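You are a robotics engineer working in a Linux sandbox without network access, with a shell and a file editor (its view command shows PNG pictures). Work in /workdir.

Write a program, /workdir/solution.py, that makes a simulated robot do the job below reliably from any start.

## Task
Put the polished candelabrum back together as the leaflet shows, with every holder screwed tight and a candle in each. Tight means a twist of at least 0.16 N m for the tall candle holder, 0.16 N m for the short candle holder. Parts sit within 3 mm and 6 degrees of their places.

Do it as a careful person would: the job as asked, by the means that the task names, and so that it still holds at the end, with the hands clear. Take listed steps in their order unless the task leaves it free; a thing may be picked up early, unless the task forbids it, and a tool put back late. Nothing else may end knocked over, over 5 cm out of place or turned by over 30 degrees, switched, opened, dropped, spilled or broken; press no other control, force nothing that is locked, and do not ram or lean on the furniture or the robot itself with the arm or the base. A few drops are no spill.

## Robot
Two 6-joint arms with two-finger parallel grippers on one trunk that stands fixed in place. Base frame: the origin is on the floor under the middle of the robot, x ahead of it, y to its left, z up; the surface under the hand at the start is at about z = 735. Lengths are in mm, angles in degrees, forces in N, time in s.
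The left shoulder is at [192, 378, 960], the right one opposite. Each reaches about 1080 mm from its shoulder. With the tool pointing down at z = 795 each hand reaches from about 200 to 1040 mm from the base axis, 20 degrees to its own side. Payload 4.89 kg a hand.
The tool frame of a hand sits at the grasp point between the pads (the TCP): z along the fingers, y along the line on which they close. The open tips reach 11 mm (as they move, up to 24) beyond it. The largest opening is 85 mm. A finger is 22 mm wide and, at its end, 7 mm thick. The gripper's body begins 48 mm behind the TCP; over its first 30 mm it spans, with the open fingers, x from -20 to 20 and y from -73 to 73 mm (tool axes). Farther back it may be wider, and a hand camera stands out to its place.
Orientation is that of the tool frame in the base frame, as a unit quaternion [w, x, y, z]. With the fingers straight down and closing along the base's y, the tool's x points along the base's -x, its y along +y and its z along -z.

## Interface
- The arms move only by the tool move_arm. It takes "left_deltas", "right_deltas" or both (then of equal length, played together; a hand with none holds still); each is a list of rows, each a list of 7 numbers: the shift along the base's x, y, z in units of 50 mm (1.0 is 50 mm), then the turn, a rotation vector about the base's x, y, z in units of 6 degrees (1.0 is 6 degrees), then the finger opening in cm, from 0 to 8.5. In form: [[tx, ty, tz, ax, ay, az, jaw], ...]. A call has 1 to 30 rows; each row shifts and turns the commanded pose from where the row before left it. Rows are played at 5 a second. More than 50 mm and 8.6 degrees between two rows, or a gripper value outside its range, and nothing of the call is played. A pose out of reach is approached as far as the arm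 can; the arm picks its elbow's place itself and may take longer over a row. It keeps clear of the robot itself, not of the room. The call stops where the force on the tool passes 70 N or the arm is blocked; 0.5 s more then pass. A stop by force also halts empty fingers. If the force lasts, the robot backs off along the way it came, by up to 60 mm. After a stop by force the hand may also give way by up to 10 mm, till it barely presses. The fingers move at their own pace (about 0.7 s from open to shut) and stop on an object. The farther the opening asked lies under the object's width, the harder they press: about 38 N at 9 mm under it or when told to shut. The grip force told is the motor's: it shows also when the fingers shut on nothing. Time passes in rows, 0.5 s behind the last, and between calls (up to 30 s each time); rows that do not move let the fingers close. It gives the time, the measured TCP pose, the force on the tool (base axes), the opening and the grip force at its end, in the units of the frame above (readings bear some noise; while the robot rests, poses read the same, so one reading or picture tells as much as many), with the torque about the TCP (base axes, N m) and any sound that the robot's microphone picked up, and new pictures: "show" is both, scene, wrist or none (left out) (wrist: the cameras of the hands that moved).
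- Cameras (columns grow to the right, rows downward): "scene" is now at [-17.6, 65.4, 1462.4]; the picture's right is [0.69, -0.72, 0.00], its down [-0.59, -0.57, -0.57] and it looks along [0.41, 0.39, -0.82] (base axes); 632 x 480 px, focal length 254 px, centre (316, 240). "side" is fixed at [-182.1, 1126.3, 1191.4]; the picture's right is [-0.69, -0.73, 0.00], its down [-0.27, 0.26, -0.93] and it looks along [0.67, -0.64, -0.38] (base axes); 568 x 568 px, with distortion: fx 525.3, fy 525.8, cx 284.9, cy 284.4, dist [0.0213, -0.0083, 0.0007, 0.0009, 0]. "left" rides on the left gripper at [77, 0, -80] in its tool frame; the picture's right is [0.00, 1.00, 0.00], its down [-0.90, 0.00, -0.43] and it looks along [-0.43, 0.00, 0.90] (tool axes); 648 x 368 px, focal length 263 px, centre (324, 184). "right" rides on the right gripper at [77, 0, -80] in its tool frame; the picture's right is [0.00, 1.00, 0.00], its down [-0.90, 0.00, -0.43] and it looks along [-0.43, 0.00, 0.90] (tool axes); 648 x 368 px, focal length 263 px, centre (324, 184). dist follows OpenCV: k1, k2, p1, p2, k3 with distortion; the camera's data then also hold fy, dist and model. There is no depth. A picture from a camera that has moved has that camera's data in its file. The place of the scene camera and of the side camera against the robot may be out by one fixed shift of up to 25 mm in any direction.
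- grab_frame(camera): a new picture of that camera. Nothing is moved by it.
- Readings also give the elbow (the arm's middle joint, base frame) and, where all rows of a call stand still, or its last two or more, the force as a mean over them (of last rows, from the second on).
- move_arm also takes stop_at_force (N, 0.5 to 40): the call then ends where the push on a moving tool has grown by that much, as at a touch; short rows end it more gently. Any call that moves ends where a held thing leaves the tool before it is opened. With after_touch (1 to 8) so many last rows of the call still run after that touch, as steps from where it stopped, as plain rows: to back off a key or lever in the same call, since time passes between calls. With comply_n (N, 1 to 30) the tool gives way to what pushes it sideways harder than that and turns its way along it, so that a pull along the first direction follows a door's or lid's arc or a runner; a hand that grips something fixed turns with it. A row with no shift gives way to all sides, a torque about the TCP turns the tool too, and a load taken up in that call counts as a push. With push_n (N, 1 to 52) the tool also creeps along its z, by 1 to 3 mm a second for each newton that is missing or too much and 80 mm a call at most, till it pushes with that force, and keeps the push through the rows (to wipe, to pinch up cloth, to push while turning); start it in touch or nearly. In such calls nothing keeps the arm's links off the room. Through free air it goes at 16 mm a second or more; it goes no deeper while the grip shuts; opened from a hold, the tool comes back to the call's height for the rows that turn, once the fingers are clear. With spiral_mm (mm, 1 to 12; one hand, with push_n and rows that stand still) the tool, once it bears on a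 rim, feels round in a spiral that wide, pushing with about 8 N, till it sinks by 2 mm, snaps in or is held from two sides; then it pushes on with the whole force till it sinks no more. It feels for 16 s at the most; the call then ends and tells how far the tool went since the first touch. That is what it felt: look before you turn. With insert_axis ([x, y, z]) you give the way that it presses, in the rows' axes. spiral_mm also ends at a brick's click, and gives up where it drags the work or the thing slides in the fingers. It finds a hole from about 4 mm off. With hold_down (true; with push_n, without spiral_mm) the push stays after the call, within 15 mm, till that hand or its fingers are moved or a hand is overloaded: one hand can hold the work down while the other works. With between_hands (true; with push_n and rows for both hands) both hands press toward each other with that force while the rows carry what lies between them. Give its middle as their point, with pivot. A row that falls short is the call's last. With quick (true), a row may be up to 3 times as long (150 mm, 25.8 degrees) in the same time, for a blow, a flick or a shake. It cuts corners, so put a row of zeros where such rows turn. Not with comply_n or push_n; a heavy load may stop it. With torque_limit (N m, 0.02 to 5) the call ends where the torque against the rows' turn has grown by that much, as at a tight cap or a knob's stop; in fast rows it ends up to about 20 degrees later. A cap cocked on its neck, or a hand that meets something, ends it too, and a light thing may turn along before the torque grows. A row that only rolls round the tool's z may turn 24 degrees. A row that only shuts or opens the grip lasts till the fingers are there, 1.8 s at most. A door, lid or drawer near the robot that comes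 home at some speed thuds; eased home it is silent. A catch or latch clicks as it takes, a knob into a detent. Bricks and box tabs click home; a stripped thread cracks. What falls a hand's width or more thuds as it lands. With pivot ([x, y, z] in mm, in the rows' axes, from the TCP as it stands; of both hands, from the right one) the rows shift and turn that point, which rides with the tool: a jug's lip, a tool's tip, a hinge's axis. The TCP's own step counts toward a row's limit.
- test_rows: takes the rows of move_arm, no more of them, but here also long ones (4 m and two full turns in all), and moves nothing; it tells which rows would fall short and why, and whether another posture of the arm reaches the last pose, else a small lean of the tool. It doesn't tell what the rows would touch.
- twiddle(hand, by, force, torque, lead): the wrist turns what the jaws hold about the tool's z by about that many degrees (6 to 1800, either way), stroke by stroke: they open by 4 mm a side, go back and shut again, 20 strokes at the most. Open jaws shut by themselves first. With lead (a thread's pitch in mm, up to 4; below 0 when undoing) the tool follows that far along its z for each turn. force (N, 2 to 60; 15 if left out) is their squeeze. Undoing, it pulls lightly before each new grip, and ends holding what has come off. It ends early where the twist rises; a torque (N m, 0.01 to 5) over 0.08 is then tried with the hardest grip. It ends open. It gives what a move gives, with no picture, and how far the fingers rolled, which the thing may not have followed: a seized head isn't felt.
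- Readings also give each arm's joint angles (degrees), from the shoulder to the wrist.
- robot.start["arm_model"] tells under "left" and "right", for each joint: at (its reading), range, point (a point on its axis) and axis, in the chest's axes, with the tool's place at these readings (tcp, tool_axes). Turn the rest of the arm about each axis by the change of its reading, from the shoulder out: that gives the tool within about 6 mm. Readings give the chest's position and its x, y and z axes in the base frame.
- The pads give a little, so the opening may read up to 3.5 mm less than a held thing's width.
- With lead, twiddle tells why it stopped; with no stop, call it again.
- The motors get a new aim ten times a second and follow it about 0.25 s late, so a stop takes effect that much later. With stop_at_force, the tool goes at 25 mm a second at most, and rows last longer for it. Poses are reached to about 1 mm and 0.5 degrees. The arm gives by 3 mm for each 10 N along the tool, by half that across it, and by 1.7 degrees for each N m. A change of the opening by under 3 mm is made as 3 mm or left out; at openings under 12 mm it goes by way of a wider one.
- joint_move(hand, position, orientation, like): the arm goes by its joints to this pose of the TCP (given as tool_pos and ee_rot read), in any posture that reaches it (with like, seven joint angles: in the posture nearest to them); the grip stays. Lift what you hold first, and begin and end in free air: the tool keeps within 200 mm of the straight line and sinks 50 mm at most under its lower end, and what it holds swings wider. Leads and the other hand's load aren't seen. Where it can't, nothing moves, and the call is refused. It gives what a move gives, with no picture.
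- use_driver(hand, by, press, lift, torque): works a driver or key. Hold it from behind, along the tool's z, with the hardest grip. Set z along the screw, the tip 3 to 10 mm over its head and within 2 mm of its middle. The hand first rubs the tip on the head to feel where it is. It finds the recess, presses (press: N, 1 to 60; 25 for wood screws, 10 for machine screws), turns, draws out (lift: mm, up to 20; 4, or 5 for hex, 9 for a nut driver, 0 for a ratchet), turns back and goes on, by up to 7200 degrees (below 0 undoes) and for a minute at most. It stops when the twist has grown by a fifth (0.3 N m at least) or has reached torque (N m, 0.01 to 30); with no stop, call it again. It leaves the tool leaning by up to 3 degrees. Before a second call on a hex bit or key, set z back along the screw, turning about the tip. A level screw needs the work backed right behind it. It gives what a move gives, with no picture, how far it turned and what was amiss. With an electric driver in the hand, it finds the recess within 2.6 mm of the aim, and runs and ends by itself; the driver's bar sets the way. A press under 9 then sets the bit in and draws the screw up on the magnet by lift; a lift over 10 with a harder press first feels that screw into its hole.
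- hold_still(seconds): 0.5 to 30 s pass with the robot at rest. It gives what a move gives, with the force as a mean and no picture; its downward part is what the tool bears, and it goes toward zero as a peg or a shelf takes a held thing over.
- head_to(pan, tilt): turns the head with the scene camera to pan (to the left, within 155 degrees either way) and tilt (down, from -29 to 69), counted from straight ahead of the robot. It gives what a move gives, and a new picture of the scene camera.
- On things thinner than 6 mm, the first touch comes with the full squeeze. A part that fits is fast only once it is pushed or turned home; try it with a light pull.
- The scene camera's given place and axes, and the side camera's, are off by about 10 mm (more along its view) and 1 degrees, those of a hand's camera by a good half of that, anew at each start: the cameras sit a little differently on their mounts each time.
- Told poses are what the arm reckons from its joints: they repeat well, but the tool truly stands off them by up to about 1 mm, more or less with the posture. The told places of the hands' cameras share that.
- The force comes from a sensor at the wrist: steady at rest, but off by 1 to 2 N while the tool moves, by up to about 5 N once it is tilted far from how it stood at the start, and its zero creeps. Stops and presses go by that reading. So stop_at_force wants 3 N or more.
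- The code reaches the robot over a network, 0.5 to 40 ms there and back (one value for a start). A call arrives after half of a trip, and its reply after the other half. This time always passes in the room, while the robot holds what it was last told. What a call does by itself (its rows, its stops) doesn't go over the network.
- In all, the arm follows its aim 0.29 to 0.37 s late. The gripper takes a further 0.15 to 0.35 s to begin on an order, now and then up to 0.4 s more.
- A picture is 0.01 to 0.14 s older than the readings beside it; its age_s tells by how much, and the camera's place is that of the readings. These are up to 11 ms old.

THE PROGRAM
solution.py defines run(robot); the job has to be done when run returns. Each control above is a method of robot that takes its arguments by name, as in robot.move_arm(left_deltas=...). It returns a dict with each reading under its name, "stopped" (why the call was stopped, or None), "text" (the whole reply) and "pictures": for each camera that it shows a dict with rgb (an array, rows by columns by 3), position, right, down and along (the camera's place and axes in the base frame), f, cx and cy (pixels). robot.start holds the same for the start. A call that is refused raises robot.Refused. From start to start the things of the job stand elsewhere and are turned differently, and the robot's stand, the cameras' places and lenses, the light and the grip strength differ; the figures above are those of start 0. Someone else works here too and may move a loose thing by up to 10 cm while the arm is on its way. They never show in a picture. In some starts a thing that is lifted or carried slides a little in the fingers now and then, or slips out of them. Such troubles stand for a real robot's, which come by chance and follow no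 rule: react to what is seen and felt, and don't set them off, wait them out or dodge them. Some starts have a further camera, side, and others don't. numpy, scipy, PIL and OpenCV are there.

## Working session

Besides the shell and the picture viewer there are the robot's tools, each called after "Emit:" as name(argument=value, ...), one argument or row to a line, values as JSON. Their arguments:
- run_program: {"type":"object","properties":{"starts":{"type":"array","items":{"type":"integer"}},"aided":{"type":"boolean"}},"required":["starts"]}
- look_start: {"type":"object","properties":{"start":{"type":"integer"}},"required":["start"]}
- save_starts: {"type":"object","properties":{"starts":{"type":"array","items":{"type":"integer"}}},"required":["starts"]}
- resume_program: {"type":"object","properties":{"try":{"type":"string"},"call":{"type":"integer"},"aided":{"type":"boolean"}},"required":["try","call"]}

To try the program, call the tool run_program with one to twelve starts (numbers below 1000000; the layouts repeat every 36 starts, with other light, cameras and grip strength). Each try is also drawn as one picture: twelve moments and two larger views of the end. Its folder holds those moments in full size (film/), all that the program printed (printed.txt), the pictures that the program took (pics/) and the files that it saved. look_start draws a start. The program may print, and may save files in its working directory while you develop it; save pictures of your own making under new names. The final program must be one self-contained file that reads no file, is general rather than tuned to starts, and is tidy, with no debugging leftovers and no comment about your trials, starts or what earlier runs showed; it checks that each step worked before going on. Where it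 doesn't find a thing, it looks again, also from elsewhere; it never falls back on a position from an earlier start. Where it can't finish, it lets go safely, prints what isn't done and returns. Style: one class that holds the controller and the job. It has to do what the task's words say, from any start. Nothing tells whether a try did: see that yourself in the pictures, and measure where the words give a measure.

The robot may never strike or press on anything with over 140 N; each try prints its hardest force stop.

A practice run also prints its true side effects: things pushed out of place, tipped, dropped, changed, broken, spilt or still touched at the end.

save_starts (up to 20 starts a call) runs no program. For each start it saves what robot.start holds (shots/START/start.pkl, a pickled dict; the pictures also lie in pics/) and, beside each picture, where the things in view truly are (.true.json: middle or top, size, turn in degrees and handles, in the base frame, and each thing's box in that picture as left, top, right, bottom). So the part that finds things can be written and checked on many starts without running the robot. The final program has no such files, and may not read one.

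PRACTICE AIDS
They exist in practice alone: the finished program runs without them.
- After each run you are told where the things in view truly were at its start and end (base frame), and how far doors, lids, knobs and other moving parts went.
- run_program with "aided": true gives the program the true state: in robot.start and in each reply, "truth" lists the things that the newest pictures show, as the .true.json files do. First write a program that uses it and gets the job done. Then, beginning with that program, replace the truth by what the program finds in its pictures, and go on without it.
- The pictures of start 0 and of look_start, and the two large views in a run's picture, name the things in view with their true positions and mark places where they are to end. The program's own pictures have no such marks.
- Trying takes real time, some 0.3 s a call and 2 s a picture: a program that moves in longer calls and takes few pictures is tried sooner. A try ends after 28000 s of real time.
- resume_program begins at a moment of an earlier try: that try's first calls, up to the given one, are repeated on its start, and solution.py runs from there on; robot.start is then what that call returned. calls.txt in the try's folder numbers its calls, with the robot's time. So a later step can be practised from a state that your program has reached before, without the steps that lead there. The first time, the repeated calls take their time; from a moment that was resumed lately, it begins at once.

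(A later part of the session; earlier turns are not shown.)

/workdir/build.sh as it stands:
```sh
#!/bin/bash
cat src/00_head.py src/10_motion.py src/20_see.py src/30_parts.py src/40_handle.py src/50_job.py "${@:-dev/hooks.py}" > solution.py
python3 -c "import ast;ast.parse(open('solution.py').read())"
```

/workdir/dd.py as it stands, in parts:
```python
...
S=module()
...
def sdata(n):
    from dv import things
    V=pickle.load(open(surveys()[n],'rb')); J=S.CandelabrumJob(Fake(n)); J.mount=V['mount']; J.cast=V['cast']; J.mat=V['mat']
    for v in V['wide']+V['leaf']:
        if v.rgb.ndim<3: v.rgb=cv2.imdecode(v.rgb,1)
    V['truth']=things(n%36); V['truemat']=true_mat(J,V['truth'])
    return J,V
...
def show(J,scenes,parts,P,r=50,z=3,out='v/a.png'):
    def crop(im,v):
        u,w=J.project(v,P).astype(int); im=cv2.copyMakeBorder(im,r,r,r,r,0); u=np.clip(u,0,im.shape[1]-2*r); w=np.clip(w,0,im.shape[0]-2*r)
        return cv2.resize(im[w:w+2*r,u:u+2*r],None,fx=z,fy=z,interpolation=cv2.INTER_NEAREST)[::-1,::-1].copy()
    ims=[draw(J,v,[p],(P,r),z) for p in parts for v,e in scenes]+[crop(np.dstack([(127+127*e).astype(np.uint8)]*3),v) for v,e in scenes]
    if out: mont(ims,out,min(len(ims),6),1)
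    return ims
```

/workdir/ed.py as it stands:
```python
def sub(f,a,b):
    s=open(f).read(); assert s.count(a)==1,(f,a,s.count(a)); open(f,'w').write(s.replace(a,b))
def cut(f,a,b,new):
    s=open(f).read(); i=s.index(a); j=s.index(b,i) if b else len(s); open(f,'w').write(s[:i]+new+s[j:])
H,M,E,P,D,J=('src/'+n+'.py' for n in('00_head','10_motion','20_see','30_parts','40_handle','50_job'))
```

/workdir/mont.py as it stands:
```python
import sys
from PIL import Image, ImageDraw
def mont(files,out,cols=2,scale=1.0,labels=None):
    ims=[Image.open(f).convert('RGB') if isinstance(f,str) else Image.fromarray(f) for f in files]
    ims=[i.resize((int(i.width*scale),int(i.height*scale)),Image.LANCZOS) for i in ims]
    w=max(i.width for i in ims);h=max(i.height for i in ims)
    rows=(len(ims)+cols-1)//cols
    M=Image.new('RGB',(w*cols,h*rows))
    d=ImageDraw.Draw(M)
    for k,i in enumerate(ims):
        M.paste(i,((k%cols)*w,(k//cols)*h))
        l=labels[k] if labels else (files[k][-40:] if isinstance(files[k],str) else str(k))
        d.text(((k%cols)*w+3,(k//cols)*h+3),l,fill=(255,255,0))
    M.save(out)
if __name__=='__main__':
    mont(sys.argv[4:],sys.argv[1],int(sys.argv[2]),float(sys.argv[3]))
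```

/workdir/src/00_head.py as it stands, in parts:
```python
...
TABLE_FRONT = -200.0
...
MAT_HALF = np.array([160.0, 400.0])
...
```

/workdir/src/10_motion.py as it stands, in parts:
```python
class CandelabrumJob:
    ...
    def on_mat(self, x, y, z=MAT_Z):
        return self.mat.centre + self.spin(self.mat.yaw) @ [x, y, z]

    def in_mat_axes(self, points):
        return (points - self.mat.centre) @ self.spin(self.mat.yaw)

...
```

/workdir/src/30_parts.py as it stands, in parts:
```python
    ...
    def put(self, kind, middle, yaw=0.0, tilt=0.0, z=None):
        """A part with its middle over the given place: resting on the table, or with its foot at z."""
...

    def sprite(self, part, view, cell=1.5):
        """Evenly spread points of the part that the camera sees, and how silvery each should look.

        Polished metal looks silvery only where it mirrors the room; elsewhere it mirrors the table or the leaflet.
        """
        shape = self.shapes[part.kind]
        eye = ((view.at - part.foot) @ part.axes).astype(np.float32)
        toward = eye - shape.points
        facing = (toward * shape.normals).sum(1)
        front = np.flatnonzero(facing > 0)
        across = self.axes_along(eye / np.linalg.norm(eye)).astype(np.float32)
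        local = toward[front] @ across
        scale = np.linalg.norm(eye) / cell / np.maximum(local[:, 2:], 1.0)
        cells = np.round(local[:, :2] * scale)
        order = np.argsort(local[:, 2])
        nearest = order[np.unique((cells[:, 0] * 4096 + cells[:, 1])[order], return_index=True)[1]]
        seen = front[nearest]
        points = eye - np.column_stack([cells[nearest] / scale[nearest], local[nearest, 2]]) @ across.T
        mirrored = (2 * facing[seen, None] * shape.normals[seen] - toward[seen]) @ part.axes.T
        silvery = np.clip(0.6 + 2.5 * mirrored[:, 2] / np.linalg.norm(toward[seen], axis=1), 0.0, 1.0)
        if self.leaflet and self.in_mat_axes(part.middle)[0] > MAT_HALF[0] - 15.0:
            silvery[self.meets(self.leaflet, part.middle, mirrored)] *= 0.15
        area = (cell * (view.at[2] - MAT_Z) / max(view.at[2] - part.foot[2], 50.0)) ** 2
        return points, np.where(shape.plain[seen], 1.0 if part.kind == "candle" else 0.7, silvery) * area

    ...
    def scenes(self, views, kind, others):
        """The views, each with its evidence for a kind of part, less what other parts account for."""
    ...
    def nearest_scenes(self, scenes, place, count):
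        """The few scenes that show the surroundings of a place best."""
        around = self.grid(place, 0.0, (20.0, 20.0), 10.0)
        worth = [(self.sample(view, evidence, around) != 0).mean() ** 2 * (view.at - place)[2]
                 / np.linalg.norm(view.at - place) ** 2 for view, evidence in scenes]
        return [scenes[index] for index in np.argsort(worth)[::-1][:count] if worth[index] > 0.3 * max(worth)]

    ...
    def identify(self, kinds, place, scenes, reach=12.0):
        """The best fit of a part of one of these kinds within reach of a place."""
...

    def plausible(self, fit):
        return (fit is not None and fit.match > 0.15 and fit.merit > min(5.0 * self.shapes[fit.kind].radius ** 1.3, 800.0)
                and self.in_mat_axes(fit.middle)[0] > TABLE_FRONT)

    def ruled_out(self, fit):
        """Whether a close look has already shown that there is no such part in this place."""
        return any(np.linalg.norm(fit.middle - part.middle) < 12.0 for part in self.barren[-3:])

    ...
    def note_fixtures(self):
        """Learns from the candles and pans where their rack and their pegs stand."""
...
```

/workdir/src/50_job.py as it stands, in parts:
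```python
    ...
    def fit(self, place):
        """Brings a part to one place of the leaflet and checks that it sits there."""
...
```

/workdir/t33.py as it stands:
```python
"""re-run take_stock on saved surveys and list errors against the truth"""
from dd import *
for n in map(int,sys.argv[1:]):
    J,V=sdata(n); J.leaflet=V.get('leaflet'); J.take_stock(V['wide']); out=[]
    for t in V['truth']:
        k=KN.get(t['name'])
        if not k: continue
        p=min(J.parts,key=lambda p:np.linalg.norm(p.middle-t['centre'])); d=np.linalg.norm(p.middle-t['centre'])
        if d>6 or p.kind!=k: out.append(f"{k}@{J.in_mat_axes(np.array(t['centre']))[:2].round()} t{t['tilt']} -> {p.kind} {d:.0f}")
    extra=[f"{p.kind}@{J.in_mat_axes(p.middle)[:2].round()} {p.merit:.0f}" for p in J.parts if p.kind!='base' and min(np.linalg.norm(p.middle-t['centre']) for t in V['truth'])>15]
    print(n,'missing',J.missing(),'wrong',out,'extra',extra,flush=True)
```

```bash
cd /workdir; cat > e4.py <<'E'
from ed import *
sub(P,'''        if self.leaflet and self.in_mat_axes(part.middle)[0] > MAT_HALF[0] - 15.0:
''','''        if self.by_leaflet(part):
''')
sub(P,'''    def sprite(self''','''    def by_leaflet(self, part):
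        """Whether the part is at or past the mat's far edge, where the paper that it mirrors looks like the table."""
        return bool(self.leaflet) and self.in_mat_axes(part.middle)[0] > MAT_HALF[0] - 15.0

    def sprite(self''')
cut(P,'    def plausible(','    def ruled_out','''    def plausible(self, fit):
        if fit is None or self.in_mat_axes(fit.middle)[0] < TABLE_FRONT:
            return False
        least = min(5.0 * self.shapes[fit.kind].radius ** 1.3, 800.0) * (0.65 if self.by_leaflet(fit) else 1.0)
        return fit.match > 0.15 and fit.merit > least

''')
E
python3 e4.py && ./build.sh; export OMP_NUM_THREADS=1; (python3 t33.py 0 1 2 3 4 6 7 8 9 10 11 12 13 14 15 16 17 > v/r1.txt 2>&1 &  python3 t33.py 18 22 30 31 33 379 380 381 383 384 385 386 387 388 389 390 392 > v/r2.txt 2>&1; wait); cat v/r1.txt v/r2.txt | grep -v "missing \[\] wrong \[\] extra \[\]"; cat v/r1.txt v/r2.txt | wc -l
```

```text
0 missing [] wrong [] extra ['short holder@[  50. -183.] 603']
1 missing [] wrong [] extra ['short holder@[146.  82.] 459']
2 missing [] wrong [] extra ['short holder@[204.  45.] 193']
3 missing [] wrong [] extra ['short holder@[-123.  -47.] 587']
4 missing [] wrong [] extra ['short holder@[261.  57.] 354']
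6 missing [] wrong [] extra ['short holder@[  41. -203.] 552']
7 missing [] wrong [] extra ['short holder@[ -62. -117.] 562']
8 missing [] wrong [] extra ['short holder@[  37. -170.] 530']
9 missing [] wrong [] extra ['short holder@[-89.  91.] 532']
10 missing [] wrong [] extra ['short holder@[212. -60.] 273']
11 missing [] wrong [] extra ['short holder@[ 192. -157.] 332']
12 missing [] wrong ['short holder@[-105.  400.] t46 -> short holder 19'] extra ['short holder@[  40. -149.] 489', 'short holder@[-109.  382.] 418']
13 missing [] wrong [] extra ['short holder@[  -5. -107.] 587']
14 missing [] wrong [] extra ['short holder@[260.  69.] 405']
15 missing [] wrong [] extra ['short holder@[ 68. -32.] 633']
16 missing [] wrong [] extra ['short holder@[-120.  -70.] 595']
17 missing [] wrong [] extra ['short holder@[ 249. -273.] 301']
18 missing [] wrong [] extra ['short holder@[159. -99.] 290']
22 missing [] wrong [] extra ['short holder@[-161.  -50.] 473']
30 missing [] wrong ['tall holder@[247.   1.] t82 -> short holder 61'] extra ['tall holder@[ 297. -184.] 452', 'short holder@[206.  45.] 295']
31 missing [] wrong [] extra ['short holder@[ 147. -150.] 287']
33 missing [] wrong [] extra ['short holder@[131.  52.] 536']
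379 missing [] wrong [] extra ['short holder@[ 215. -100.] 369']
380 missing [] wrong [] extra ['short holder@[206.  33.] 312']
381 missing [] wrong [] extra ['short holder@[  42. -177.] 553']
383 missing [] wrong [] extra ['short holder@[ 171. -134.] 355']
384 missing [] wrong [] extra ['short holder@[219.  -8.] 271']
385 missing [] wrong [] extra ['short holder@[  57. -151.] 578']
386 missing [] wrong [] extra ['short holder@[-150.   50.] 507']
387 missing [] wrong [] extra ['short holder@[54. 83.] 583']
388 missing [] wrong [] extra ['short holder@[262. 108.] 398']
389 missing [] wrong [] extra ['short holder@[-1. 94.] 439']
390 missing [] wrong [] extra ['short holder@[208.  46.] 441']
392 missing [] wrong [] extra ['short holder@[-146.  -55.] 543']
34
```

```bash
cd /workdir; export OMP_NUM_THREADS=1; cat > t37.py <<'E'
from dd import *
n=int(sys.argv[1]); kind=sys.argv[2]; J,V=sdata(n); J.leaflet=V['leaflet']; J.parts=[p for p in V['parts'] if p.kind not in S.SMALL_KINDS]; J.note_fixtures()
sc=J.scenes(V['wide'],kind,J.parts); ims=[]
for x,y in zip(sys.argv[3::2],sys.argv[4::2]):
    P=J.on_mat(float(x),float(y),752); ns=J.nearest_scenes(sc,P,5); fit=J.identify([kind],P,ns)
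    print(fit and (J.in_mat_axes(fit.middle),fit.tilt,fit.yaw-J.mat.yaw,fit.gain,fit.merit,fit.match))
    a=show(J,ns,[fit or J.put(kind,P)],P,50,3,None); k=len(a)//2; ims+=a[:3]+a[k:k+3]
mont(ims,'v/a.png',6,1)
print(J.in_mat_axes(J.leaflet.centre))
E
python3 t37.py 30 "tall holder" 247 1 297 -184
```

```text
Traceback (most recent call last):
  File "/workdir/t37.py", line 2, in <module>
    n=int(sys.argv[1]); kind=sys.argv[2]; J,V=sdata(n); J.leaflet=V['leaflet']; J.parts=[p for p in V['parts'] if p.kind not in S.SMALL_KINDS]; J.note_fixtures()
                                                                  ~^^^^^^^^^^^
KeyError: 'leaflet'
```

View /workdir/v/a.png

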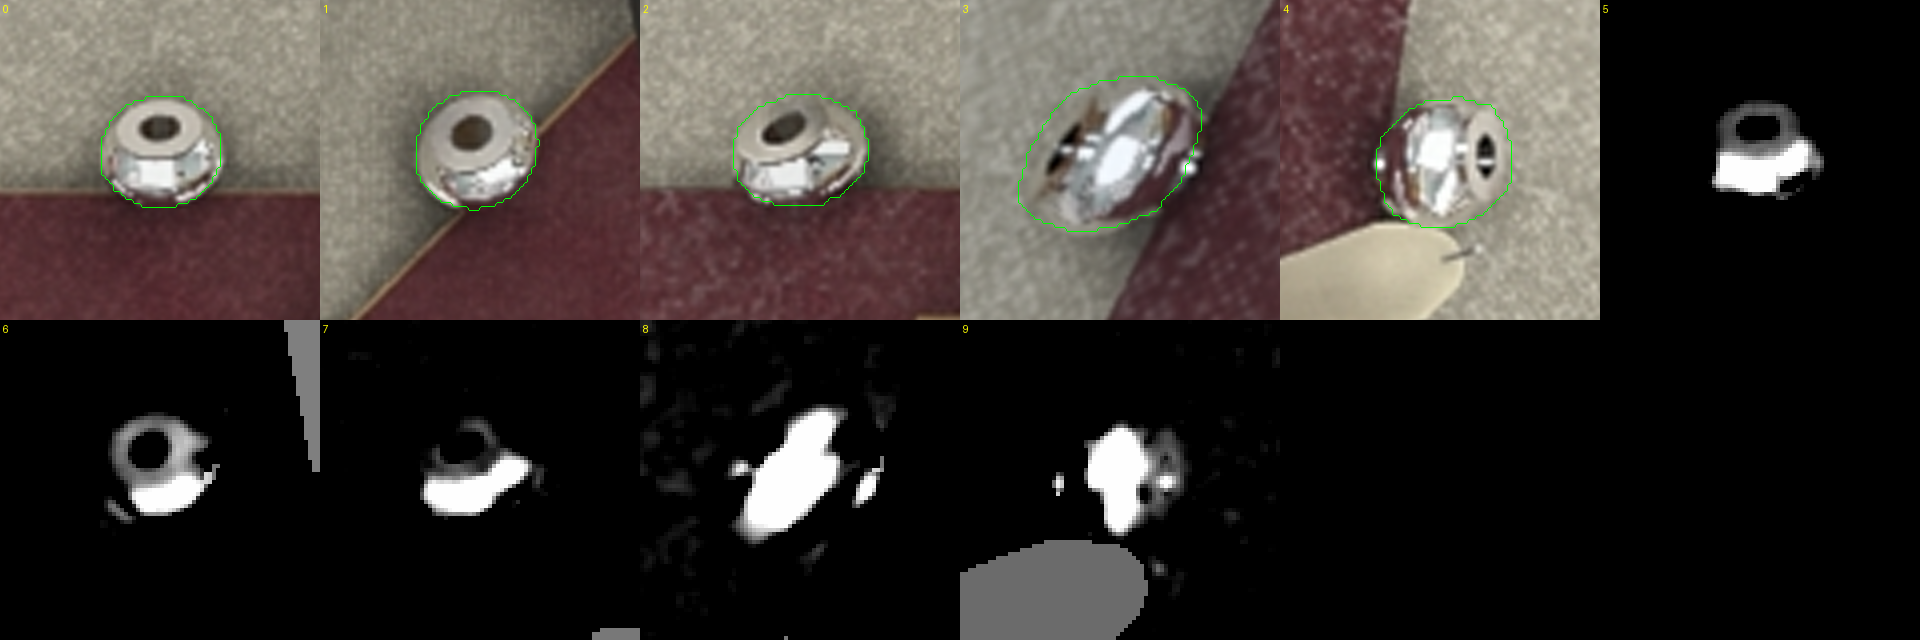

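Emit:
run_program(
  starts=[743,748,749,751,736,730,754,755,720,722,725,727],
  aided=true,
)

```text
start 743: the program ran to its end; ended at 1711 s after 572 calls; force stops 0; side effects: none; picture: runs/032_start743/film.png
truly, at the start (base frame, mm): fluted column middle [765.0, 70.0, 772.0], turned 135.0 degrees; round collar middle [486.0, 31.0, 745.0], turned -149.0 degrees; candelabrum branch middle [974.0, 139.0, 766.0], turned -116.0 degrees; drip pan middle [493.0, -51.0, 758.0], turned -135.0 degrees; drip pan middle [433.0, -112.0, 758.0], turned -135.0 degrees; drip pan middle [553.0, -112.0, 758.0], turned -135.0 degrees; drip pan middle [493.0, -172.0, 758.0], turned -135.0 degrees; ivory candle middle [705.0, -143.0, 793.0], turned -135.0 degrees; ivory candle middle [663.0, -186.0, 793.0], turned -135.0 degrees; ivory candle middle [620.0, -228.0, 793.0], turned -135.0 degrees; ivory candle middle [578.0, -271.0, 793.0], turned -135.0 degrees; ivory candle middle [535.0, -313.0, 793.0], turned -135.0 degrees; tall candle holder middle [779.0, -173.0, 752.0], turned -29.0 degrees; short candle holder middle [758.0, 214.0, 762.0], turned -45.0 degrees; short candle holder middle [811.0, 267.0, 762.0], turned -45.0 degrees; short candle holder middle [839.0, 326.0, 758.0], turned -26.0 degrees
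truly, at the end (base frame, mm): fluted column middle [689.0, 17.0, 802.0], turned 134.0 degrees; round collar middle [689.0, 17.0, 841.0], turned -151.0 degrees; candelabrum branch middle [689.0, 17.0, 858.0], turned -136.0 degrees; drip pan middle [624.0, 84.0, 876.0], turned -135.0 degrees; drip pan middle [753.0, -47.0, 876.0], turned -136.0 degrees; drip pan middle [754.0, 82.0, 876.0], turned -136.0 degrees; drip pan middle [623.0, -46.0, 876.0], turned -135.0 degrees; ivory candle middle [754.0, 82.0, 940.0], turned -135.0 degrees; ivory candle middle [624.0, 83.0, 940.0], turned -135.0 degrees; ivory candle middle [623.0, -46.0, 940.0], turned -135.0 degrees; ivory candle middle [752.0, -48.0, 940.0], turned -135.0 degrees; ivory candle middle [688.0, 18.0, 955.0], turned -135.0 degrees; tall candle holder middle [688.0, 17.0, 901.0], turned 61.0 degrees; short candle holder middle [754.0, 82.0, 893.0], turned -72.0 degrees; short candle holder middle [624.0, 83.0, 893.0], turned -102.0 degrees; short candle holder middle [623.0, -47.0, 893.0], turned -14.0 degrees
The candelabrum is put together.
fitted 17 troubles 0 searches 0 spirals 0 heard 0 cpu 139

start 748: the program ran to its end; ended at 2026 s after 679 calls; force stops 0; side effects: none; picture: runs/032_start748/film.png
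truly, at the start (base frame, mm): fluted column middle [689.0, 172.0, 772.0], turned -158.0 degrees; round collar middle [588.0, 128.0, 748.0], turned -144.0 degrees; candelabrum branch middle [952.0, 132.0, 766.0], turned 77.0 degrees; drip pan middle [493.0, -52.0, 758.0], turned -135.0 degrees; drip pan middle [433.0, -112.0, 758.0], turned -135.0 degrees; drip pan middle [553.0, -112.0, 758.0], turned -135.0 degrees; drip pan middle [493.0, -172.0, 758.0], turned -135.0 degrees; ivory candle middle [705.0, -144.0, 793.0], turned -135.0 degrees; ivory candle middle [663.0, -186.0, 793.0], turned -135.0 degrees; ivory candle middle [620.0, -228.0, 793.0], turned -135.0 degrees; ivory candle middle [578.0, -271.0, 793.0], turned -135.0 degrees; ivory candle middle [535.0, -313.0, 793.0], turned -135.0 degrees; tall candle holder middle [644.0, -95.0, 757.0], turned -4.0 degrees; short candle holder middle [736.0, 246.0, 758.0], turned 63.0 degrees; short candle holder middle [792.0, 261.0, 758.0], turned 177.0 degrees; short candle holder middle [824.0, 310.0, 758.0], turned -130.0 degrees
truly, at the end (base frame, mm): fluted column middle [688.0, 16.0, 802.0], turned -159.0 degrees; round collar middle [687.0, 17.0, 841.0], turned 166.0 degrees; candelabrum branch middle [687.0, 16.0, 858.0], turned 135.0 degrees; drip pan middle [621.0, 81.0, 876.0], turned -135.0 degrees; drip pan middle [752.0, -48.0, 876.0], turned -135.0 degrees; drip pan middle [751.0, 81.0, 876.0], turned -135.0 degrees; drip pan middle [622.0, -48.0, 876.0], turned -136.0 degrees; ivory candle middle [752.0, 82.0, 940.0], turned -135.0 degrees; ivory candle middle [622.0, 81.0, 940.0], turned -135.0 degrees; ivory candle middle [622.0, -50.0, 940.0], turned -124.0 degrees; ivory candle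 middle [753.0, -48.0, 940.0], turned -135.0 degrees; ivory candle middle [687.0, 17.0, 955.0], turned -134.0 degrees; tall candle holder middle [687.0, 16.0, 901.0], turned 52.0 degrees; short candle holder middle [752.0, 82.0, 893.0], turned 37.0 degrees; short candle holder middle [622.0, 81.0, 893.0], turned 72.0 degrees; short candle holder middle [622.0, -49.0, 893.0], turned 65.0 degrees
The candelabrum is put together.
fitted 17 troubles 1 searches 1 spirals 0 heard 0 cpu 167

start 749: the program ran to its end; ended at 1943 s after 639 calls; force stops 0; side effects: none; picture: runs/032_start749/film.png
truly, at the start (base frame, mm): fluted column middle [645.0, -90.0, 772.0], turned 137.0 degrees; round collar middle [836.0, -180.0, 750.0], turned 36.0 degrees; candelabrum branch middle [1004.0, 46.0, 766.0], turned -43.0 degrees; drip pan middle [528.0, -87.0, 758.0], turned -135.0 degrees; drip pan middle [468.0, -147.0, 758.0], turned -135.0 degrees; drip pan middle [588.0, -147.0, 758.0], turned -135.0 degrees; drip pan middle [528.0, -207.0, 758.0], turned -135.0 degrees; ivory candle middle [740.0, -179.0, 793.0], turned -135.0 degrees; ivory candle middle [698.0, -221.0, 793.0], turned -135.0 degrees; ivory candle middle [656.0, -263.0, 793.0], turned -135.0 degrees; ivory candle middle [613.0, -306.0, 793.0], turned -135.0 degrees; ivory candle middle [571.0, -348.0, 793.0], turned -135.0 degrees; tall candle holder middle [784.0, -240.0, 752.0], turned -50.0 degrees; short candle holder middle [887.0, 144.0, 758.0], turned 131.0 degrees; short candle holder middle [896.0, 282.0, 758.0], turned -81.0 degrees; short candle holder middle [924.0, 192.0, 758.0], turned -17.0 degrees
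truly, at the end (base frame, mm): fluted column middle [723.0, -19.0, 802.0], turned 144.0 degrees; round collar middle [724.0, -19.0, 841.0], turned 21.0 degrees; candelabrum branch middle [723.0, -19.0, 858.0], turned -45.0 degrees; drip pan middle [658.0, 46.0, 876.0], turned -135.0 degrees; drip pan middle [788.0, -84.0, 876.0], turned -135.0 degrees; drip pan middle [788.0, 45.0, 876.0], turned -135.0 degrees; drip pan middle [659.0, -84.0, 876.0], turned -135.0 degrees; ivory candle middle [788.0, 45.0, 940.0], turned -135.0 degrees; ivory candle middle [658.0, 46.0, 940.0], turned -135.0 degrees; ivory candle middle [658.0, -84.0, 940.0], turned -135.0 degrees; ivory candle middle [787.0, -85.0, 940.0], turned -135.0 degrees; ivory candle middle [724.0, -19.0, 955.0], turned -135.0 degrees; tall candle holder middle [723.0, -19.0, 901.0], turned 88.0 degrees; short candle holder middle [658.0, -84.0, 893.0], turned 89.0 degrees; short candle holder middle [658.0, 46.0, 893.0], turned 68.0 degrees; short candle holder middle [788.0, -85.0, 893.0], turned 65.0 degrees
The candelabrum is put together.
fitted 17 troubles 0 searches 1 spirals 0 heard 0 cpu 158

start 751: the program ran to its end; ended at 1735 s after 588 calls; force stops 0; side effects: none; picture: runs/032_start751/film.png
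truly, at the start (base frame, mm): fluted column middle [440.0, 364.0, 772.0], turned 156.0 degrees; round collar middle [439.0, 217.0, 753.0], turned 52.0 degrees; candelabrum branch middle [530.0, 762.0, 766.0], turned 88.0 degrees; drip pan middle [285.0, 312.0, 758.0], turned -90.0 degrees; drip pan middle [285.0, 227.0, 758.0], turned -90.0 degrees; drip pan middle [370.0, 312.0, 758.0], turned -90.0 degrees; drip pan middle [370.0, 227.0, 758.0], turned -90.0 degrees; ivory candle middle [500.0, 397.0, 793.0], turned -90.0 degrees; ivory candle middle [500.0, 337.0, 793.0], turned -90.0 degrees; ivory candle middle [500.0, 277.0, 793.0], turned -90.0 degrees; ivory candle middle [500.0, 217.0, 793.0], turned -90.0 degrees; ivory candle middle [500.0, 157.0, 793.0], turned -90.0 degrees; tall candle holder middle [547.0, 201.0, 756.0], turned 63.0 degrees; short candle holder middle [258.0, 694.0, 758.0], turned 118.0 degrees; short candle holder middle [285.0, 762.0, 762.0], turned 0.0 degrees; short candle holder middle [327.0, 816.0, 758.0], turned 179.0 degrees
truly, at the end (base frame, mm): fluted column middle [375.0, 502.0, 802.0], turned -138.0 degrees; round collar middle [375.0, 502.0, 841.0], turned -156.0 degrees; candelabrum branch middle [375.0, 502.0, 858.0], turned 90.0 degrees; drip pan middle [374.0, 594.0, 876.0], turned -74.0 degrees; drip pan middle [375.0, 411.0, 876.0], turned -90.0 degrees; drip pan middle [467.0, 503.0, 876.0], turned -74.0 degrees; drip pan middle [284.0, 502.0, 876.0], turned -29.0 degrees; ivory candle middle [467.0, 503.0, 940.0], turned -90.0 degrees; ivory candle middle [375.0, 594.0, 940.0], turned -45.0 degrees; ivory candle middle [284.0, 501.0, 940.0], turned -45.0 degrees; ivory candle middle [376.0, 410.0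, 940.0], turned -60.0 degrees; ivory candle middle [375.0, 501.0, 955.0], turned -45.0 degrees; tall candle holder middle [375.0, 502.0, 901.0], turned -107.0 degrees; short candle holder middle [283.0, 501.0, 893.0], turned -35.0 degrees; short candle holder middle [467.0, 503.0, 893.0], turned -38.0 degrees; short candle holder middle [375.0, 594.0, 893.0], turned 106.0 degrees
The candelabrum is put together.
fitted 17 troubles 0 searches 0 spirals 1 heard 0 cpu 131

start 736: the program ran to its end; ended at 1916 s after 636 calls; force stops 0; side effects: none; picture: runs/032_start736/film.png
truly, at the start (base frame, mm): fluted column middle [788.0, -75.0, 772.0], turned 65.0 degrees; round collar middle [567.0, 68.0, 753.0], turned 13.0 degrees; candelabrum branch middle [896.0, 126.0, 766.0], turned -90.0 degrees; drip pan middle [458.0, -87.0, 758.0], turned -135.0 degrees; drip pan middle [397.0, -147.0, 758.0], turned -135.0 degrees; drip pan middle [518.0, -147.0, 758.0], turned -135.0 degrees; drip pan middle [458.0, -207.0, 758.0], turned -135.0 degrees; ivory candle middle [670.0, -179.0, 793.0], turned -135.0 degrees; ivory candle middle [627.0, -221.0, 793.0], turned -135.0 degrees; ivory candle middle [585.0, -264.0, 793.0], turned -135.0 degrees; ivory candle middle [542.0, -306.0, 793.0], turned -135.0 degrees; ivory candle middle [500.0, -348.0, 793.0], turned -135.0 degrees; tall candle holder middle [811.0, -229.0, 749.0], turned 27.0 degrees; short candle holder middle [688.0, 178.0, 758.0], turned -169.0 degrees; short candle holder middle [768.0, 270.0, 758.0], turned -90.0 degrees; short candle holder middle [829.0, 285.0, 762.0], turned -45.0 degrees
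truly, at the end (base frame, mm): fluted column middle [653.0, -15.0, 802.0], turned 67.0 degrees; round collar middle [653.0, -16.0, 841.0], turned 17.0 degrees; candelabrum branch middle [653.0, -15.0, 858.0], turned -43.0 degrees; drip pan middle [586.0, 48.0, 876.0], turned -133.0 degrees; drip pan middle [720.0, -78.0, 876.0], turned -133.0 degrees; drip pan middle [716.0, 52.0, 876.0], turned -133.0 degrees; drip pan middle [591.0, -82.0, 876.0], turned -133.0 degrees; ivory candle middle [715.0, 52.0, 940.0], turned -135.0 degrees; ivory candle middle [585.0, 48.0, 940.0], turned -135.0 degrees; ivory candle middle [589.0, -82.0, 940.0], turned -135.0 degrees; ivory candle middle [720.0, -78.0, 940.0], turned -135.0 degrees; ivory candle middle [653.0, -15.0, 955.0], turned -135.0 degrees; tall candle holder middle [652.0, -15.0, 901.0], turned 172.0 degrees; short candle holder middle [720.0, -78.0, 893.0], turned 80.0 degrees; short candle holder middle [590.0, -83.0, 893.0], turned 66.0 degrees; short candle holder middle [716.0, 52.0, 893.0], turned -67.0 degrees
The candelabrum is put together.
fitted 17 troubles 1 searches 1 spirals 1 heard 0 cpu 157

start 730: the program ran to its end; ended at 2454 s after 1160 calls; force stops 0; side effects: none; picture: runs/032_start730/film.png
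truly, at the start (base frame, mm): fluted column middle [671.0, -163.0, 772.0], turned 116.0 degrees; round collar middle [666.0, 127.0, 749.0], turned 48.0 degrees; candelabrum branch middle [970.0, 44.0, 766.0], turned 75.0 degrees; drip pan middle [528.0, -87.0, 758.0], turned -135.0 degrees; drip pan middle [468.0, -147.0, 758.0], turned -135.0 degrees; drip pan middle [588.0, -147.0, 758.0], turned -135.0 degrees; drip pan middle [528.0, -207.0, 758.0], turned -135.0 degrees; ivory candle middle [740.0, -179.0, 793.0], turned -135.0 degrees; ivory candle middle [698.0, -221.0, 793.0], turned -135.0 degrees; ivory candle middle [655.0, -264.0, 793.0], turned -135.0 degrees; ivory candle middle [613.0, -306.0, 793.0], turned -135.0 degrees; ivory candle middle [571.0, -349.0, 793.0], turned -135.0 degrees; tall candle holder middle [787.0, -148.0, 757.0], turned -24.0 degrees; short candle holder middle [754.0, 148.0, 758.0], turned -163.0 degrees; short candle holder middle [886.0, 200.0, 758.0], turned 26.0 degrees; short candle holder middle [879.0, 316.0, 758.0], turned -150.0 degrees
truly, at the end (base frame, mm): fluted column middle [724.0, -19.0, 802.0], turned 117.0 degrees; round collar middle [723.0, -20.0, 841.0], turned 87.0 degrees; candelabrum branch middle [724.0, -19.0, 858.0], turned 45.0 degrees; drip pan middle [658.0, 46.0, 876.0], turned -134.0 degrees; drip pan middle [789.0, -84.0, 876.0], turned -134.0 degrees; drip pan middle [789.0, 46.0, 876.0], turned -134.0 degrees; drip pan middle [659.0, -85.0, 876.0], turned -134.0 degrees; ivory candle middle [741.0, -179.0, 793.0], turned -135.0 degrees; ivory candle middle [698.0, -221.0, 793.0], turned -135.0 degrees; ivory candle middle [656.0, -264.0, 793.0], turned -135.0 degrees; ivory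 candle middle [613.0, -306.0, 793.0], turned -135.0 degrees; ivory candle middle [571.0, -349.0, 793.0], turned -135.0 degrees; tall candle holder middle [723.0, -19.0, 901.0], turned 37.0 degrees; short candle holder middle [788.0, 46.0, 893.0], turned 152.0 degrees; short candle holder middle [886.0, 200.0, 758.0], turned 26.0 degrees; short candle holder middle [879.0, 316.0, 758.0], turned -150.0 degrees
Stopped: no short holder could be found and stood up.
Not done: short holder, short holder, short holder, candle, candle, candle, candle, candle.
fitted 9 troubles 6 searches 0 spirals 0 heard 0 cpu 332

start 754: the program ran to its end; ended at 1852 s after 648 calls; force stops 0; side effects: none; picture: runs/032_start754/film.png
truly, at the start (base frame, mm): fluted column middle [748.0, 430.0, 764.0], turned 4.0 degrees; round collar middle [382.0, 228.0, 750.0], turned 20.0 degrees; candelabrum branch middle [595.0, 622.0, 766.0], turned -45.0 degrees; drip pan middle [435.0, 162.0, 758.0], turned -90.0 degrees; drip pan middle [435.0, 77.0, 758.0], turned -90.0 degrees; drip pan middle [520.0, 162.0, 758.0], turned -90.0 degrees; drip pan middle [520.0, 77.0, 758.0], turned -90.0 degrees; ivory candle middle [650.0, 247.0, 793.0], turned -90.0 degrees; ivory candle middle [650.0, 187.0, 793.0], turned -90.0 degrees; ivory candle middle [650.0, 127.0, 793.0], turned -90.0 degrees; ivory candle middle [650.0, 67.0, 793.0], turned -90.0 degrees; ivory candle middle [650.0, 7.0, 793.0], turned -90.0 degrees; tall candle holder middle [720.0, 294.0, 752.0], turned -35.0 degrees; short candle holder middle [406.0, 466.0, 758.0], turned 81.0 degrees; short candle holder middle [435.0, 612.0, 762.0], turned 0.0 degrees; short candle holder middle [409.0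, 721.0, 758.0], turned -138.0 degrees
truly, at the end (base frame, mm): fluted column middle [527.0, 347.0, 802.0], turned 5.0 degrees; round collar middle [527.0, 347.0, 841.0], turned 101.0 degrees; candelabrum branch middle [526.0, 347.0, 858.0], turned -1.0 degrees; drip pan middle [528.0, 439.0, 876.0], turned -55.0 degrees; drip pan middle [526.0, 255.0, 876.0], turned -75.0 degrees; drip pan middle [619.0, 346.0, 876.0], turned -90.0 degrees; drip pan middle [434.0, 348.0, 876.0], turned -76.0 degrees; ivory candle middle [619.0, 346.0, 940.0], turned -90.0 degrees; ivory candle middle [527.0, 439.0, 940.0], turned -75.0 degrees; ivory candle middle [435.0, 348.0, 940.0], turned -75.0 degrees; ivory candle middle [526.0, 255.0, 940.0], turned -90.0 degrees; ivory candle middle [527.0, 347.0, 955.0], turned -60.0 degrees; tall candle holder middle [526.0, 347.0, 901.0], turned -140.0 degrees; short candle holder middle [527.0, 439.0, 893.0], turned -68.0 degrees; short candle holder middle [618.0, 346.0, 893.0], turned -25.0 degrees; short candle holder middle [434.0, 348.0, 893.0], turned 123.0 degrees
The candelabrum is put together.
fitted 17 troubles 1 searches 1 spirals 0 heard 1 cpu 147

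start 755: the program ran to its end; ended at 1731 s after 574 calls; force stops 0; side effects: none; picture: runs/032_start755/film.png
truly, at the start (base frame, mm): fluted column middle [542.0, 41.0, 772.0], turned -145.0 degrees; round collar middle [731.0, -349.0, 753.0], turned 106.0 degrees; candelabrum branch middle [771.0, 231.0, 766.0], turned -126.0 degrees; drip pan middle [585.0, -238.0, 758.0], turned -90.0 degrees; drip pan middle [585.0, -323.0, 758.0], turned -90.0 degrees; drip pan middle [670.0, -238.0, 758.0], turned -90.0 degrees; drip pan middle [670.0, -323.0, 758.0], turned -90.0 degrees; ivory candle middle [800.0, -153.0, 793.0], turned -90.0 degrees; ivory candle middle [800.0, -213.0, 793.0], turned -90.0 degrees; ivory candle middle [800.0, -273.0, 793.0], turned -90.0 degrees; ivory candle middle [800.0, -333.0, 793.0], turned -90.0 degrees; ivory candle middle [800.0, -393.0, 793.0], turned -90.0 degrees; tall candle holder middle [616.0, -144.0, 757.0], turned 58.0 degrees; short candle holder middle [585.0, 137.0, 762.0], turned 0.0 degrees; short candle holder middle [548.0, 206.0, 757.0], turned -175.0 degrees; short candle holder middle [578.0, 326.0, 758.0], turned -152.0 degrees
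truly, at the end (base frame, mm): fluted column middle [676.0, -52.0, 802.0], turned -147.0 degrees; round collar middle [676.0, -52.0, 841.0], turned 106.0 degrees; candelabrum branch middle [676.0, -53.0, 858.0], turned 179.0 degrees; drip pan middle [677.0, 39.0, 876.0], turned -105.0 degrees; drip pan middle [675.0, -145.0, 876.0], turned -91.0 degrees; drip pan middle [767.0, -55.0, 876.0], turned -90.0 degrees; drip pan middle [584.0, -52.0, 876.0], turned -90.0 degrees; ivory candle middle [768.0, -54.0, 940.0], turned -89.0 degrees; ivory candle middle [677.0, 39.0, 940.0], turned -75.0 degrees; ivory candle middle [584.0, -52.0, 940.0], turned -75.0 degrees; ivory candle middle [674.0, -144.0, 940.0], turned -90.0 degrees; ivory candle middle [676.0, -52.0, 955.0], turned -90.0 degrees; tall candle holder middle [676.0, -53.0, 901.0], turned -75.0 degrees; short candle holder middle [768.0, -54.0, 893.0], turned -41.0 degrees; short candle holder middle [677.0, 39.0, 893.0], turned 99.0 degrees; short candle holder middle [584.0, -52.0, 893.0], turned 78.0 degrees
The candelabrum is put together.
fitted 17 troubles 0 searches 0 spirals 0 heard 0 cpu 135

start 720: the program ran to its end; ended at 1706 s after 578 calls; force stops 0; side effects: none; picture: runs/032_start720/film.png
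truly, at the start (base frame, mm): fluted column middle [310.0, 513.0, 772.0], turned -16.0 degrees; round collar middle [312.0, 369.0, 753.0], turned 10.0 degrees; candelabrum branch middle [495.0, 722.0, 766.0], turned -45.0 degrees; drip pan middle [335.0, 262.0, 758.0], turned -90.0 degrees; drip pan middle [335.0, 177.0, 758.0], turned -90.0 degrees; drip pan middle [420.0, 262.0, 758.0], turned -90.0 degrees; drip pan middle [420.0, 177.0, 758.0], turned -90.0 degrees; ivory candle middle [550.0, 347.0, 793.0], turned -90.0 degrees; ivory candle middle [550.0, 287.0, 793.0], turned -90.0 degrees; ivory candle middle [550.0, 227.0, 793.0], turned -90.0 degrees; ivory candle middle [550.0, 167.0, 793.0], turned -90.0 degrees; ivory candle middle [550.0, 107.0, 793.0], turned -90.0 degrees; tall candle holder middle [669.0, 240.0, 749.0], turned 140.0 degrees; short candle holder middle [335.0, 637.0, 762.0], turned 0.0 degrees; short candle holder middle [304.0, 839.0, 758.0], turned -170.0 degrees; short candle holder middle [335.0, 787.0, 762.0], turned 0.0 degrees
truly, at the end (base frame, mm): fluted column middle [425.0, 448.0, 802.0], turned -21.0 degrees; round collar middle [425.0, 448.0, 841.0], turned 16.0 degrees; candelabrum branch middle [425.0, 448.0, 858.0], turned 0.0 degrees; drip pan middle [426.0, 539.0, 876.0], turned -61.0 degrees; drip pan middle [425.0, 357.0, 876.0], turned -90.0 degrees; drip pan middle [518.0, 447.0, 876.0], turned -75.0 degrees; drip pan middle [333.0, 448.0, 876.0], turned -45.0 degrees; ivory candle middle [517.0, 448.0, 940.0], turned -90.0 degrees; ivory candle middle [425.0, 540.0, 940.0], turned -60.0 degrees; ivory candle middle [333.0, 448.0, 940.0], turned -45.0 degrees; ivory candle middle [425.0, 357.0, 940.0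], turned -75.0 degrees; ivory candle middle [425.0, 448.0, 955.0], turned -60.0 degrees; tall candle holder middle [425.0, 448.0, 901.0], turned 13.0 degrees; short candle holder middle [517.0, 448.0, 893.0], turned -25.0 degrees; short candle holder middle [333.0, 448.0, 893.0], turned 107.0 degrees; short candle holder middle [426.0, 540.0, 893.0], turned -24.0 degrees
The candelabrum is put together.
fitted 17 troubles 0 searches 0 spirals 0 heard 0 cpu 139

start 722: the program ran to its end; ended at 2026 s after 673 calls; force stops 0; side effects: none; picture: runs/032_start722/film.png
truly, at the start (base frame, mm): fluted column middle [675.0, 14.0, 772.0], turned -166.0 degrees; round collar middle [862.0, -157.0, 753.0], turned -87.0 degrees; candelabrum branch middle [1015.0, -14.0, 766.0], turned -48.0 degrees; drip pan middle [564.0, -122.0, 758.0], turned -135.0 degrees; drip pan middle [504.0, -182.0, 758.0], turned -135.0 degrees; drip pan middle [624.0, -182.0, 758.0], turned -135.0 degrees; drip pan middle [564.0, -242.0, 758.0], turned -135.0 degrees; ivory candle middle [776.0, -214.0, 793.0], turned -135.0 degrees; ivory candle middle [733.0, -256.0, 793.0], turned -135.0 degrees; ivory candle middle [691.0, -299.0, 793.0], turned -135.0 degrees; ivory candle middle [649.0, -341.0, 793.0], turned -135.0 degrees; ivory candle middle [606.0, -384.0, 793.0], turned -135.0 degrees; tall candle holder middle [622.0, -292.0, 757.0], turned 14.0 degrees; short candle holder middle [875.0, 167.0, 758.0], turned 140.0 degrees; short candle holder middle [876.0, 239.0, 758.0], turned 44.0 degrees; short candle holder middle [872.0, 85.0, 758.0], turned 167.0 degrees
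truly, at the end (base frame, mm): fluted column middle [759.0, -54.0, 802.0], turned -168.0 degrees; round collar middle [759.0, -53.0, 841.0], turned -87.0 degrees; candelabrum branch middle [759.0, -54.0, 858.0], turned -45.0 degrees; drip pan middle [694.0, 11.0, 876.0], turned -135.0 degrees; drip pan middle [824.0, -119.0, 876.0], turned -135.0 degrees; drip pan middle [823.0, 11.0, 876.0], turned -135.0 degrees; drip pan middle [694.0, -119.0, 876.0], turned -135.0 degrees; ivory candle middle [823.0, 11.0, 940.0], turned -135.0 degrees; ivory candle middle [694.0, 12.0, 940.0], turned -135.0 degrees; ivory candle middle [693.0, -119.0, 940.0], turned -135.0 degrees; ivory candle middle [824.0, -120.0, 940.0], turned -135.0 degrees; ivory candle middle [759.0, -54.0, 955.0], turned -135.0 degrees; tall candle holder middle [759.0, -54.0, 901.0], turned 16.0 degrees; short candle holder middle [824.0, 11.0, 893.0], turned -5.0 degrees; short candle holder middle [694.0, 11.0, 893.0], turned 81.0 degrees; short candle holder middle [824.0, -119.0, 893.0], turned -19.0 degrees
The candelabrum is put together.
fitted 17 troubles 1 searches 1 spirals 0 heard 0 cpu 162

start 725: the program ran to its end; ended at 2027 s after 687 calls; force stops 0; side effects: none; picture: runs/032_start725/film.png
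truly, at the start (base frame, mm): fluted column middle [564.0, 11.0, 772.0], turned 80.0 degrees; round collar middle [920.0, -220.0, 745.0], turned 63.0 degrees; candelabrum branch middle [824.0, 207.0, 766.0], turned 104.0 degrees; drip pan middle [585.0, -238.0, 758.0], turned -90.0 degrees; drip pan middle [585.0, -323.0, 758.0], turned -90.0 degrees; drip pan middle [670.0, -238.0, 758.0], turned -90.0 degrees; drip pan middle [670.0, -323.0, 758.0], turned -90.0 degrees; ivory candle middle [800.0, -153.0, 793.0], turned -90.0 degrees; ivory candle middle [800.0, -213.0, 793.0], turned -90.0 degrees; ivory candle middle [800.0, -273.0, 793.0], turned -90.0 degrees; ivory candle middle [800.0, -333.0, 793.0], turned -90.0 degrees; ivory candle middle [800.0, -393.0, 793.0], turned -90.0 degrees; tall candle holder middle [586.0, -153.0, 757.0], turned -123.0 degrees; short candle holder middle [624.0, 99.0, 758.0], turned 81.0 degrees; short candle holder middle [637.0, 254.0, 758.0], turned 151.0 degrees; short candle holder middle [583.0, 332.0, 758.0], turned -121.0 degrees
truly, at the end (base frame, mm): fluted column middle [677.0, -51.0, 802.0], turned 79.0 degrees; round collar middle [676.0, -50.0, 841.0], turned 66.0 degrees; candelabrum branch middle [676.0, -51.0, 858.0], turned 89.0 degrees; drip pan middle [585.0, -48.0, 876.0], turned -91.0 degrees; drip pan middle [768.0, -52.0, 876.0], turned -91.0 degrees; drip pan middle [679.0, 42.0, 876.0], turned -91.0 degrees; drip pan middle [675.0, -142.0, 876.0], turned -90.0 degrees; ivory candle middle [679.0, 41.0, 940.0], turned -90.0 degrees; ivory candle middle [585.0, -48.0, 940.0], turned -75.0 degrees; ivory candle middle [675.0, -142.0, 940.0], turned -90.0 degrees; ivory candle middle [769.0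, -52.0, 940.0], turned -90.0 degrees; ivory candle middle [677.0, -51.0, 955.0], turned -90.0 degrees; tall candle holder middle [676.0, -51.0, 901.0], turned 149.0 degrees; short candle holder middle [678.0, 41.0, 893.0], turned -69.0 degrees; short candle holder middle [768.0, -53.0, 893.0], turned 87.0 degrees; short candle holder middle [584.0, -49.0, 893.0], turned 21.0 degrees
The candelabrum is put together.
fitted 17 troubles 2 searches 2 spirals 1 heard 0 cpu 154

start 727: the program ran to its end; ended at 1687 s after 585 calls; force stops 0; side effects: none; picture: runs/032_start727/film.png
truly, at the start (base frame, mm): fluted column middle [732.0, 297.0, 764.0], turned -170.0 degrees; round collar middle [771.0, 226.0, 745.0], turned 173.0 degrees; candelabrum branch middle [640.0, 580.0, 766.0], turned -128.0 degrees; drip pan middle [435.0, 162.0, 758.0], turned -90.0 degrees; drip pan middle [435.0, 77.0, 758.0], turned -90.0 degrees; drip pan middle [520.0, 162.0, 758.0], turned -90.0 degrees; drip pan middle [520.0, 77.0, 758.0], turned -90.0 degrees; ivory candle middle [650.0, 247.0, 793.0], turned -90.0 degrees; ivory candle middle [650.0, 187.0, 793.0], turned -90.0 degrees; ivory candle middle [650.0, 127.0, 793.0], turned -90.0 degrees; ivory candle middle [650.0, 67.0, 793.0], turned -90.0 degrees; ivory candle middle [650.0, 7.0, 793.0], turned -90.0 degrees; tall candle holder middle [730.0, 362.0, 752.0], turned -59.0 degrees; short candle holder middle [435.0, 537.0, 762.0], turned 0.0 degrees; short candle holder middle [441.0, 621.0, 758.0], turned -128.0 degrees; short candle holder middle [400.0, 725.0, 758.0], turned -175.0 degrees
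truly, at the end (base frame, mm): fluted column middle [526.0, 349.0, 802.0], turned -170.0 degrees; round collar middle [527.0, 349.0, 841.0], turned 173.0 degrees; candelabrum branch middle [526.0, 349.0, 858.0], turned -90.0 degrees; drip pan middle [526.0, 441.0, 876.0], turned -59.0 degrees; drip pan middle [526.0, 258.0, 876.0], turned -74.0 degrees; drip pan middle [618.0, 350.0, 876.0], turned -90.0 degrees; drip pan middle [433.0, 349.0, 876.0], turned -75.0 degrees; ivory candle middle [619.0, 349.0, 940.0], turned -90.0 degrees; ivory candle middle [525.0, 441.0, 940.0], turned -60.0 degrees; ivory candle middle [435.0, 349.0, 940.0], turned -75.0 degrees; ivory candle middle [527.0, 257.0, 940.0], turned -90.0 degrees; ivory candle middle [526.0, 349.0, 955.0], turned -60.0 degrees; tall candle holder middle [526.0, 349.0, 901.0], turned -65.0 degrees; short candle holder middle [618.0, 349.0, 893.0], turned -24.0 degrees; short candle holder middle [526.0, 257.0, 893.0], turned 173.0 degrees; short candle holder middle [526.0, 441.0, 893.0], turned 166.0 degrees
The candelabrum is put together.
fitted 17 troubles 0 searches 0 spirals 1 heard 0 cpu 137
```

```bash
cd /workdir; grep -n "=====" runs/032_start730/log.txt | sed -n 9,12p; awk '/===== short holder 1/{f=1} f' runs/032_start730/log.txt | cut -c1-190 | head -30; grep "stock" runs/032_start730/log.txt | cut -c1-700
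```

```text
113:[818 #316 p87] ===== short holder 0
126:[990 #343 p93] ===== short holder 1
169:[1240 #479 p117] ===== short holder 1
212:[1485 #615 p141] ===== short holder 1
[990 #343 p93] ===== short holder 1
[998 #347 p95] inspect short holder [212. -59. 750.] t 87 y 99 d [-0.6  0.3  0. ] g 427 422 m 0.7 no truth
[1006 #350 p96]   still short holder 0.67 0.67
[1006 #350 p96] exact short holder [212. -59. 750.] t 87 y 99 d [0. 0. 0.] g 427 422 m 0.7 no truth
[1011 #353 p96] pick short holder right [54.  0.] bite 12.0 open 48.5 cost 2 w 30.9 36.8 [-0.5 -0.1 -1.1]
[1023 #358 p96] set down short holder 87 [   1. -359.  758.] [30.  0.] dz -2.9
[1033 #364 p98] inspect short holder [  -0. -360.  758.] t 87 y 74 d [-1.   0.4  0. ] g 704 699 m 0.8 no truth
[1040 #367 p99]   still short holder 0.74 0.74
[1040 #367 p99] exact short holder [  -0. -360.  758.] t 87 y 74 d [0. 0. 0.] g 704 699 m 0.8 no truth
[1045 #370 p99] pick short holder right [29.  0.] bite 12.0 open 48.5 cost 1 w 30.3 36.3 [-0.3  0.3  0.1]
[1054 #375 p99] set down short holder 87 [   1. -359.  758.] [30.  0.] dz -2.7
[1064 #381 p101] inspect short holder [   1. -359.  758.] t 87 y 74 d [ 0.2 -0.6  0. ] g 710 706 m 0.81 no truth
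[1071 #384 p102]   still short holder 0.75 0.75
[1071 #384 p102] exact short holder [   1. -359.  758.] t 87 y 74 d [0. 0. 0.] g 710 706 m 0.81 no truth
[1076 #387 p102] pick short holder right [28.  0.] bite 12.0 open 48.5 cost 1 w 29.6 36.9 [ 0.  -0.3 -0.1]
[1084 #392 p102] set down short holder 87 [   1. -359.  758.] [30.  0.] dz -2.6
[1094 #398 p104] inspect short holder [   1. -359.  758.] t 87 y 73 d [ 0.  -0.2  0. ] g 707 703 m 0.81 no truth
[1101 #401 p105]   still short holder 0.73 0.73
[1101 #401 p105] exact short holder [   1. -359.  758.] t 87 y 73 d [0. 0. 0.] g 707 703 m 0.81 no truth
[1106 #404 p105] pick short holder right [28.  0.] bite 12.0 open 48.5 cost 1 w 29.6 34.0 [-0.  -0.3  0.2]
[1114 #409 p105] set down short holder 87 [   1. -359.  758.] [30.  0.] dz -2.0
[1124 #415 p107] inspect short holder [   1. -359.  758.] t 87 y 73 d [ 0.4 -0.4  0. ] g 707 703 m 0.81 no truth
[1131 #418 p108]   still short holder 0.75 0.75
[1131 #418 p108] exact short holder [   1. -359.  758.] t 87 y 73 d [0. 0. 0.] g 707 703 m 0.81 no truth
[1136 #421 p108] pick short holder right [27.  0.] bite 12.0 open 48.5 cost 1 w 29.6 37.3 [ 0.3 -0.  -0.2]
[1144 #426 p108] set down short holder 87 [   1. -359.  758.] [30.  0.] dz -2.1
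[1155 #432 p110] inspect short holder [   2. -359.  758.] t 87 y 75 d [ 0.7 -0.6  0. ] g 704 700 m 0.81 no truth
[1162 #435 p111]   still short holder 0.74 0.74
[1162 #435 p111] exact short holder [   2. -359.  758.] t 87 y 75 d [0. 0. 0.] g 704 700 m 0.81 no truth
[1167 #438 p111] pick short holder right [30.  0.] bite 12.0 open 48.5 cost 1 w 29.9 33.3 [-0.1  0.1  0. ]
[94 #46 p20] stock missing [] base [-25   0 814] t0 9504 | candle [ 101 -101  793] t0 861 | candle [ 101 -221  793] t0 856 | candle [ 102 -341  793] t0 845 | candle [ 101 -160  793] t0 679 | candle [ 102 -281  793] t0 534 | pan [-114 -186  758] t0 2173 | pan [ -29 -186  758] t0 2082 | pan [ -29 -271  758] t0 2067 | pan [-114 -271  758] t0 2064 | branch [104 220 767] t0 1782 | column [  41 -139  772] t0 906 | collar [-169   61  750] t32 606 | short  [-154  346  758] t90 576 | short  [-122  139  758] t87 567 | short  [-67 270 758] t87 473 | tall h [112 -45 757] t82 448 | short  [213 -59 750] t87 321
```

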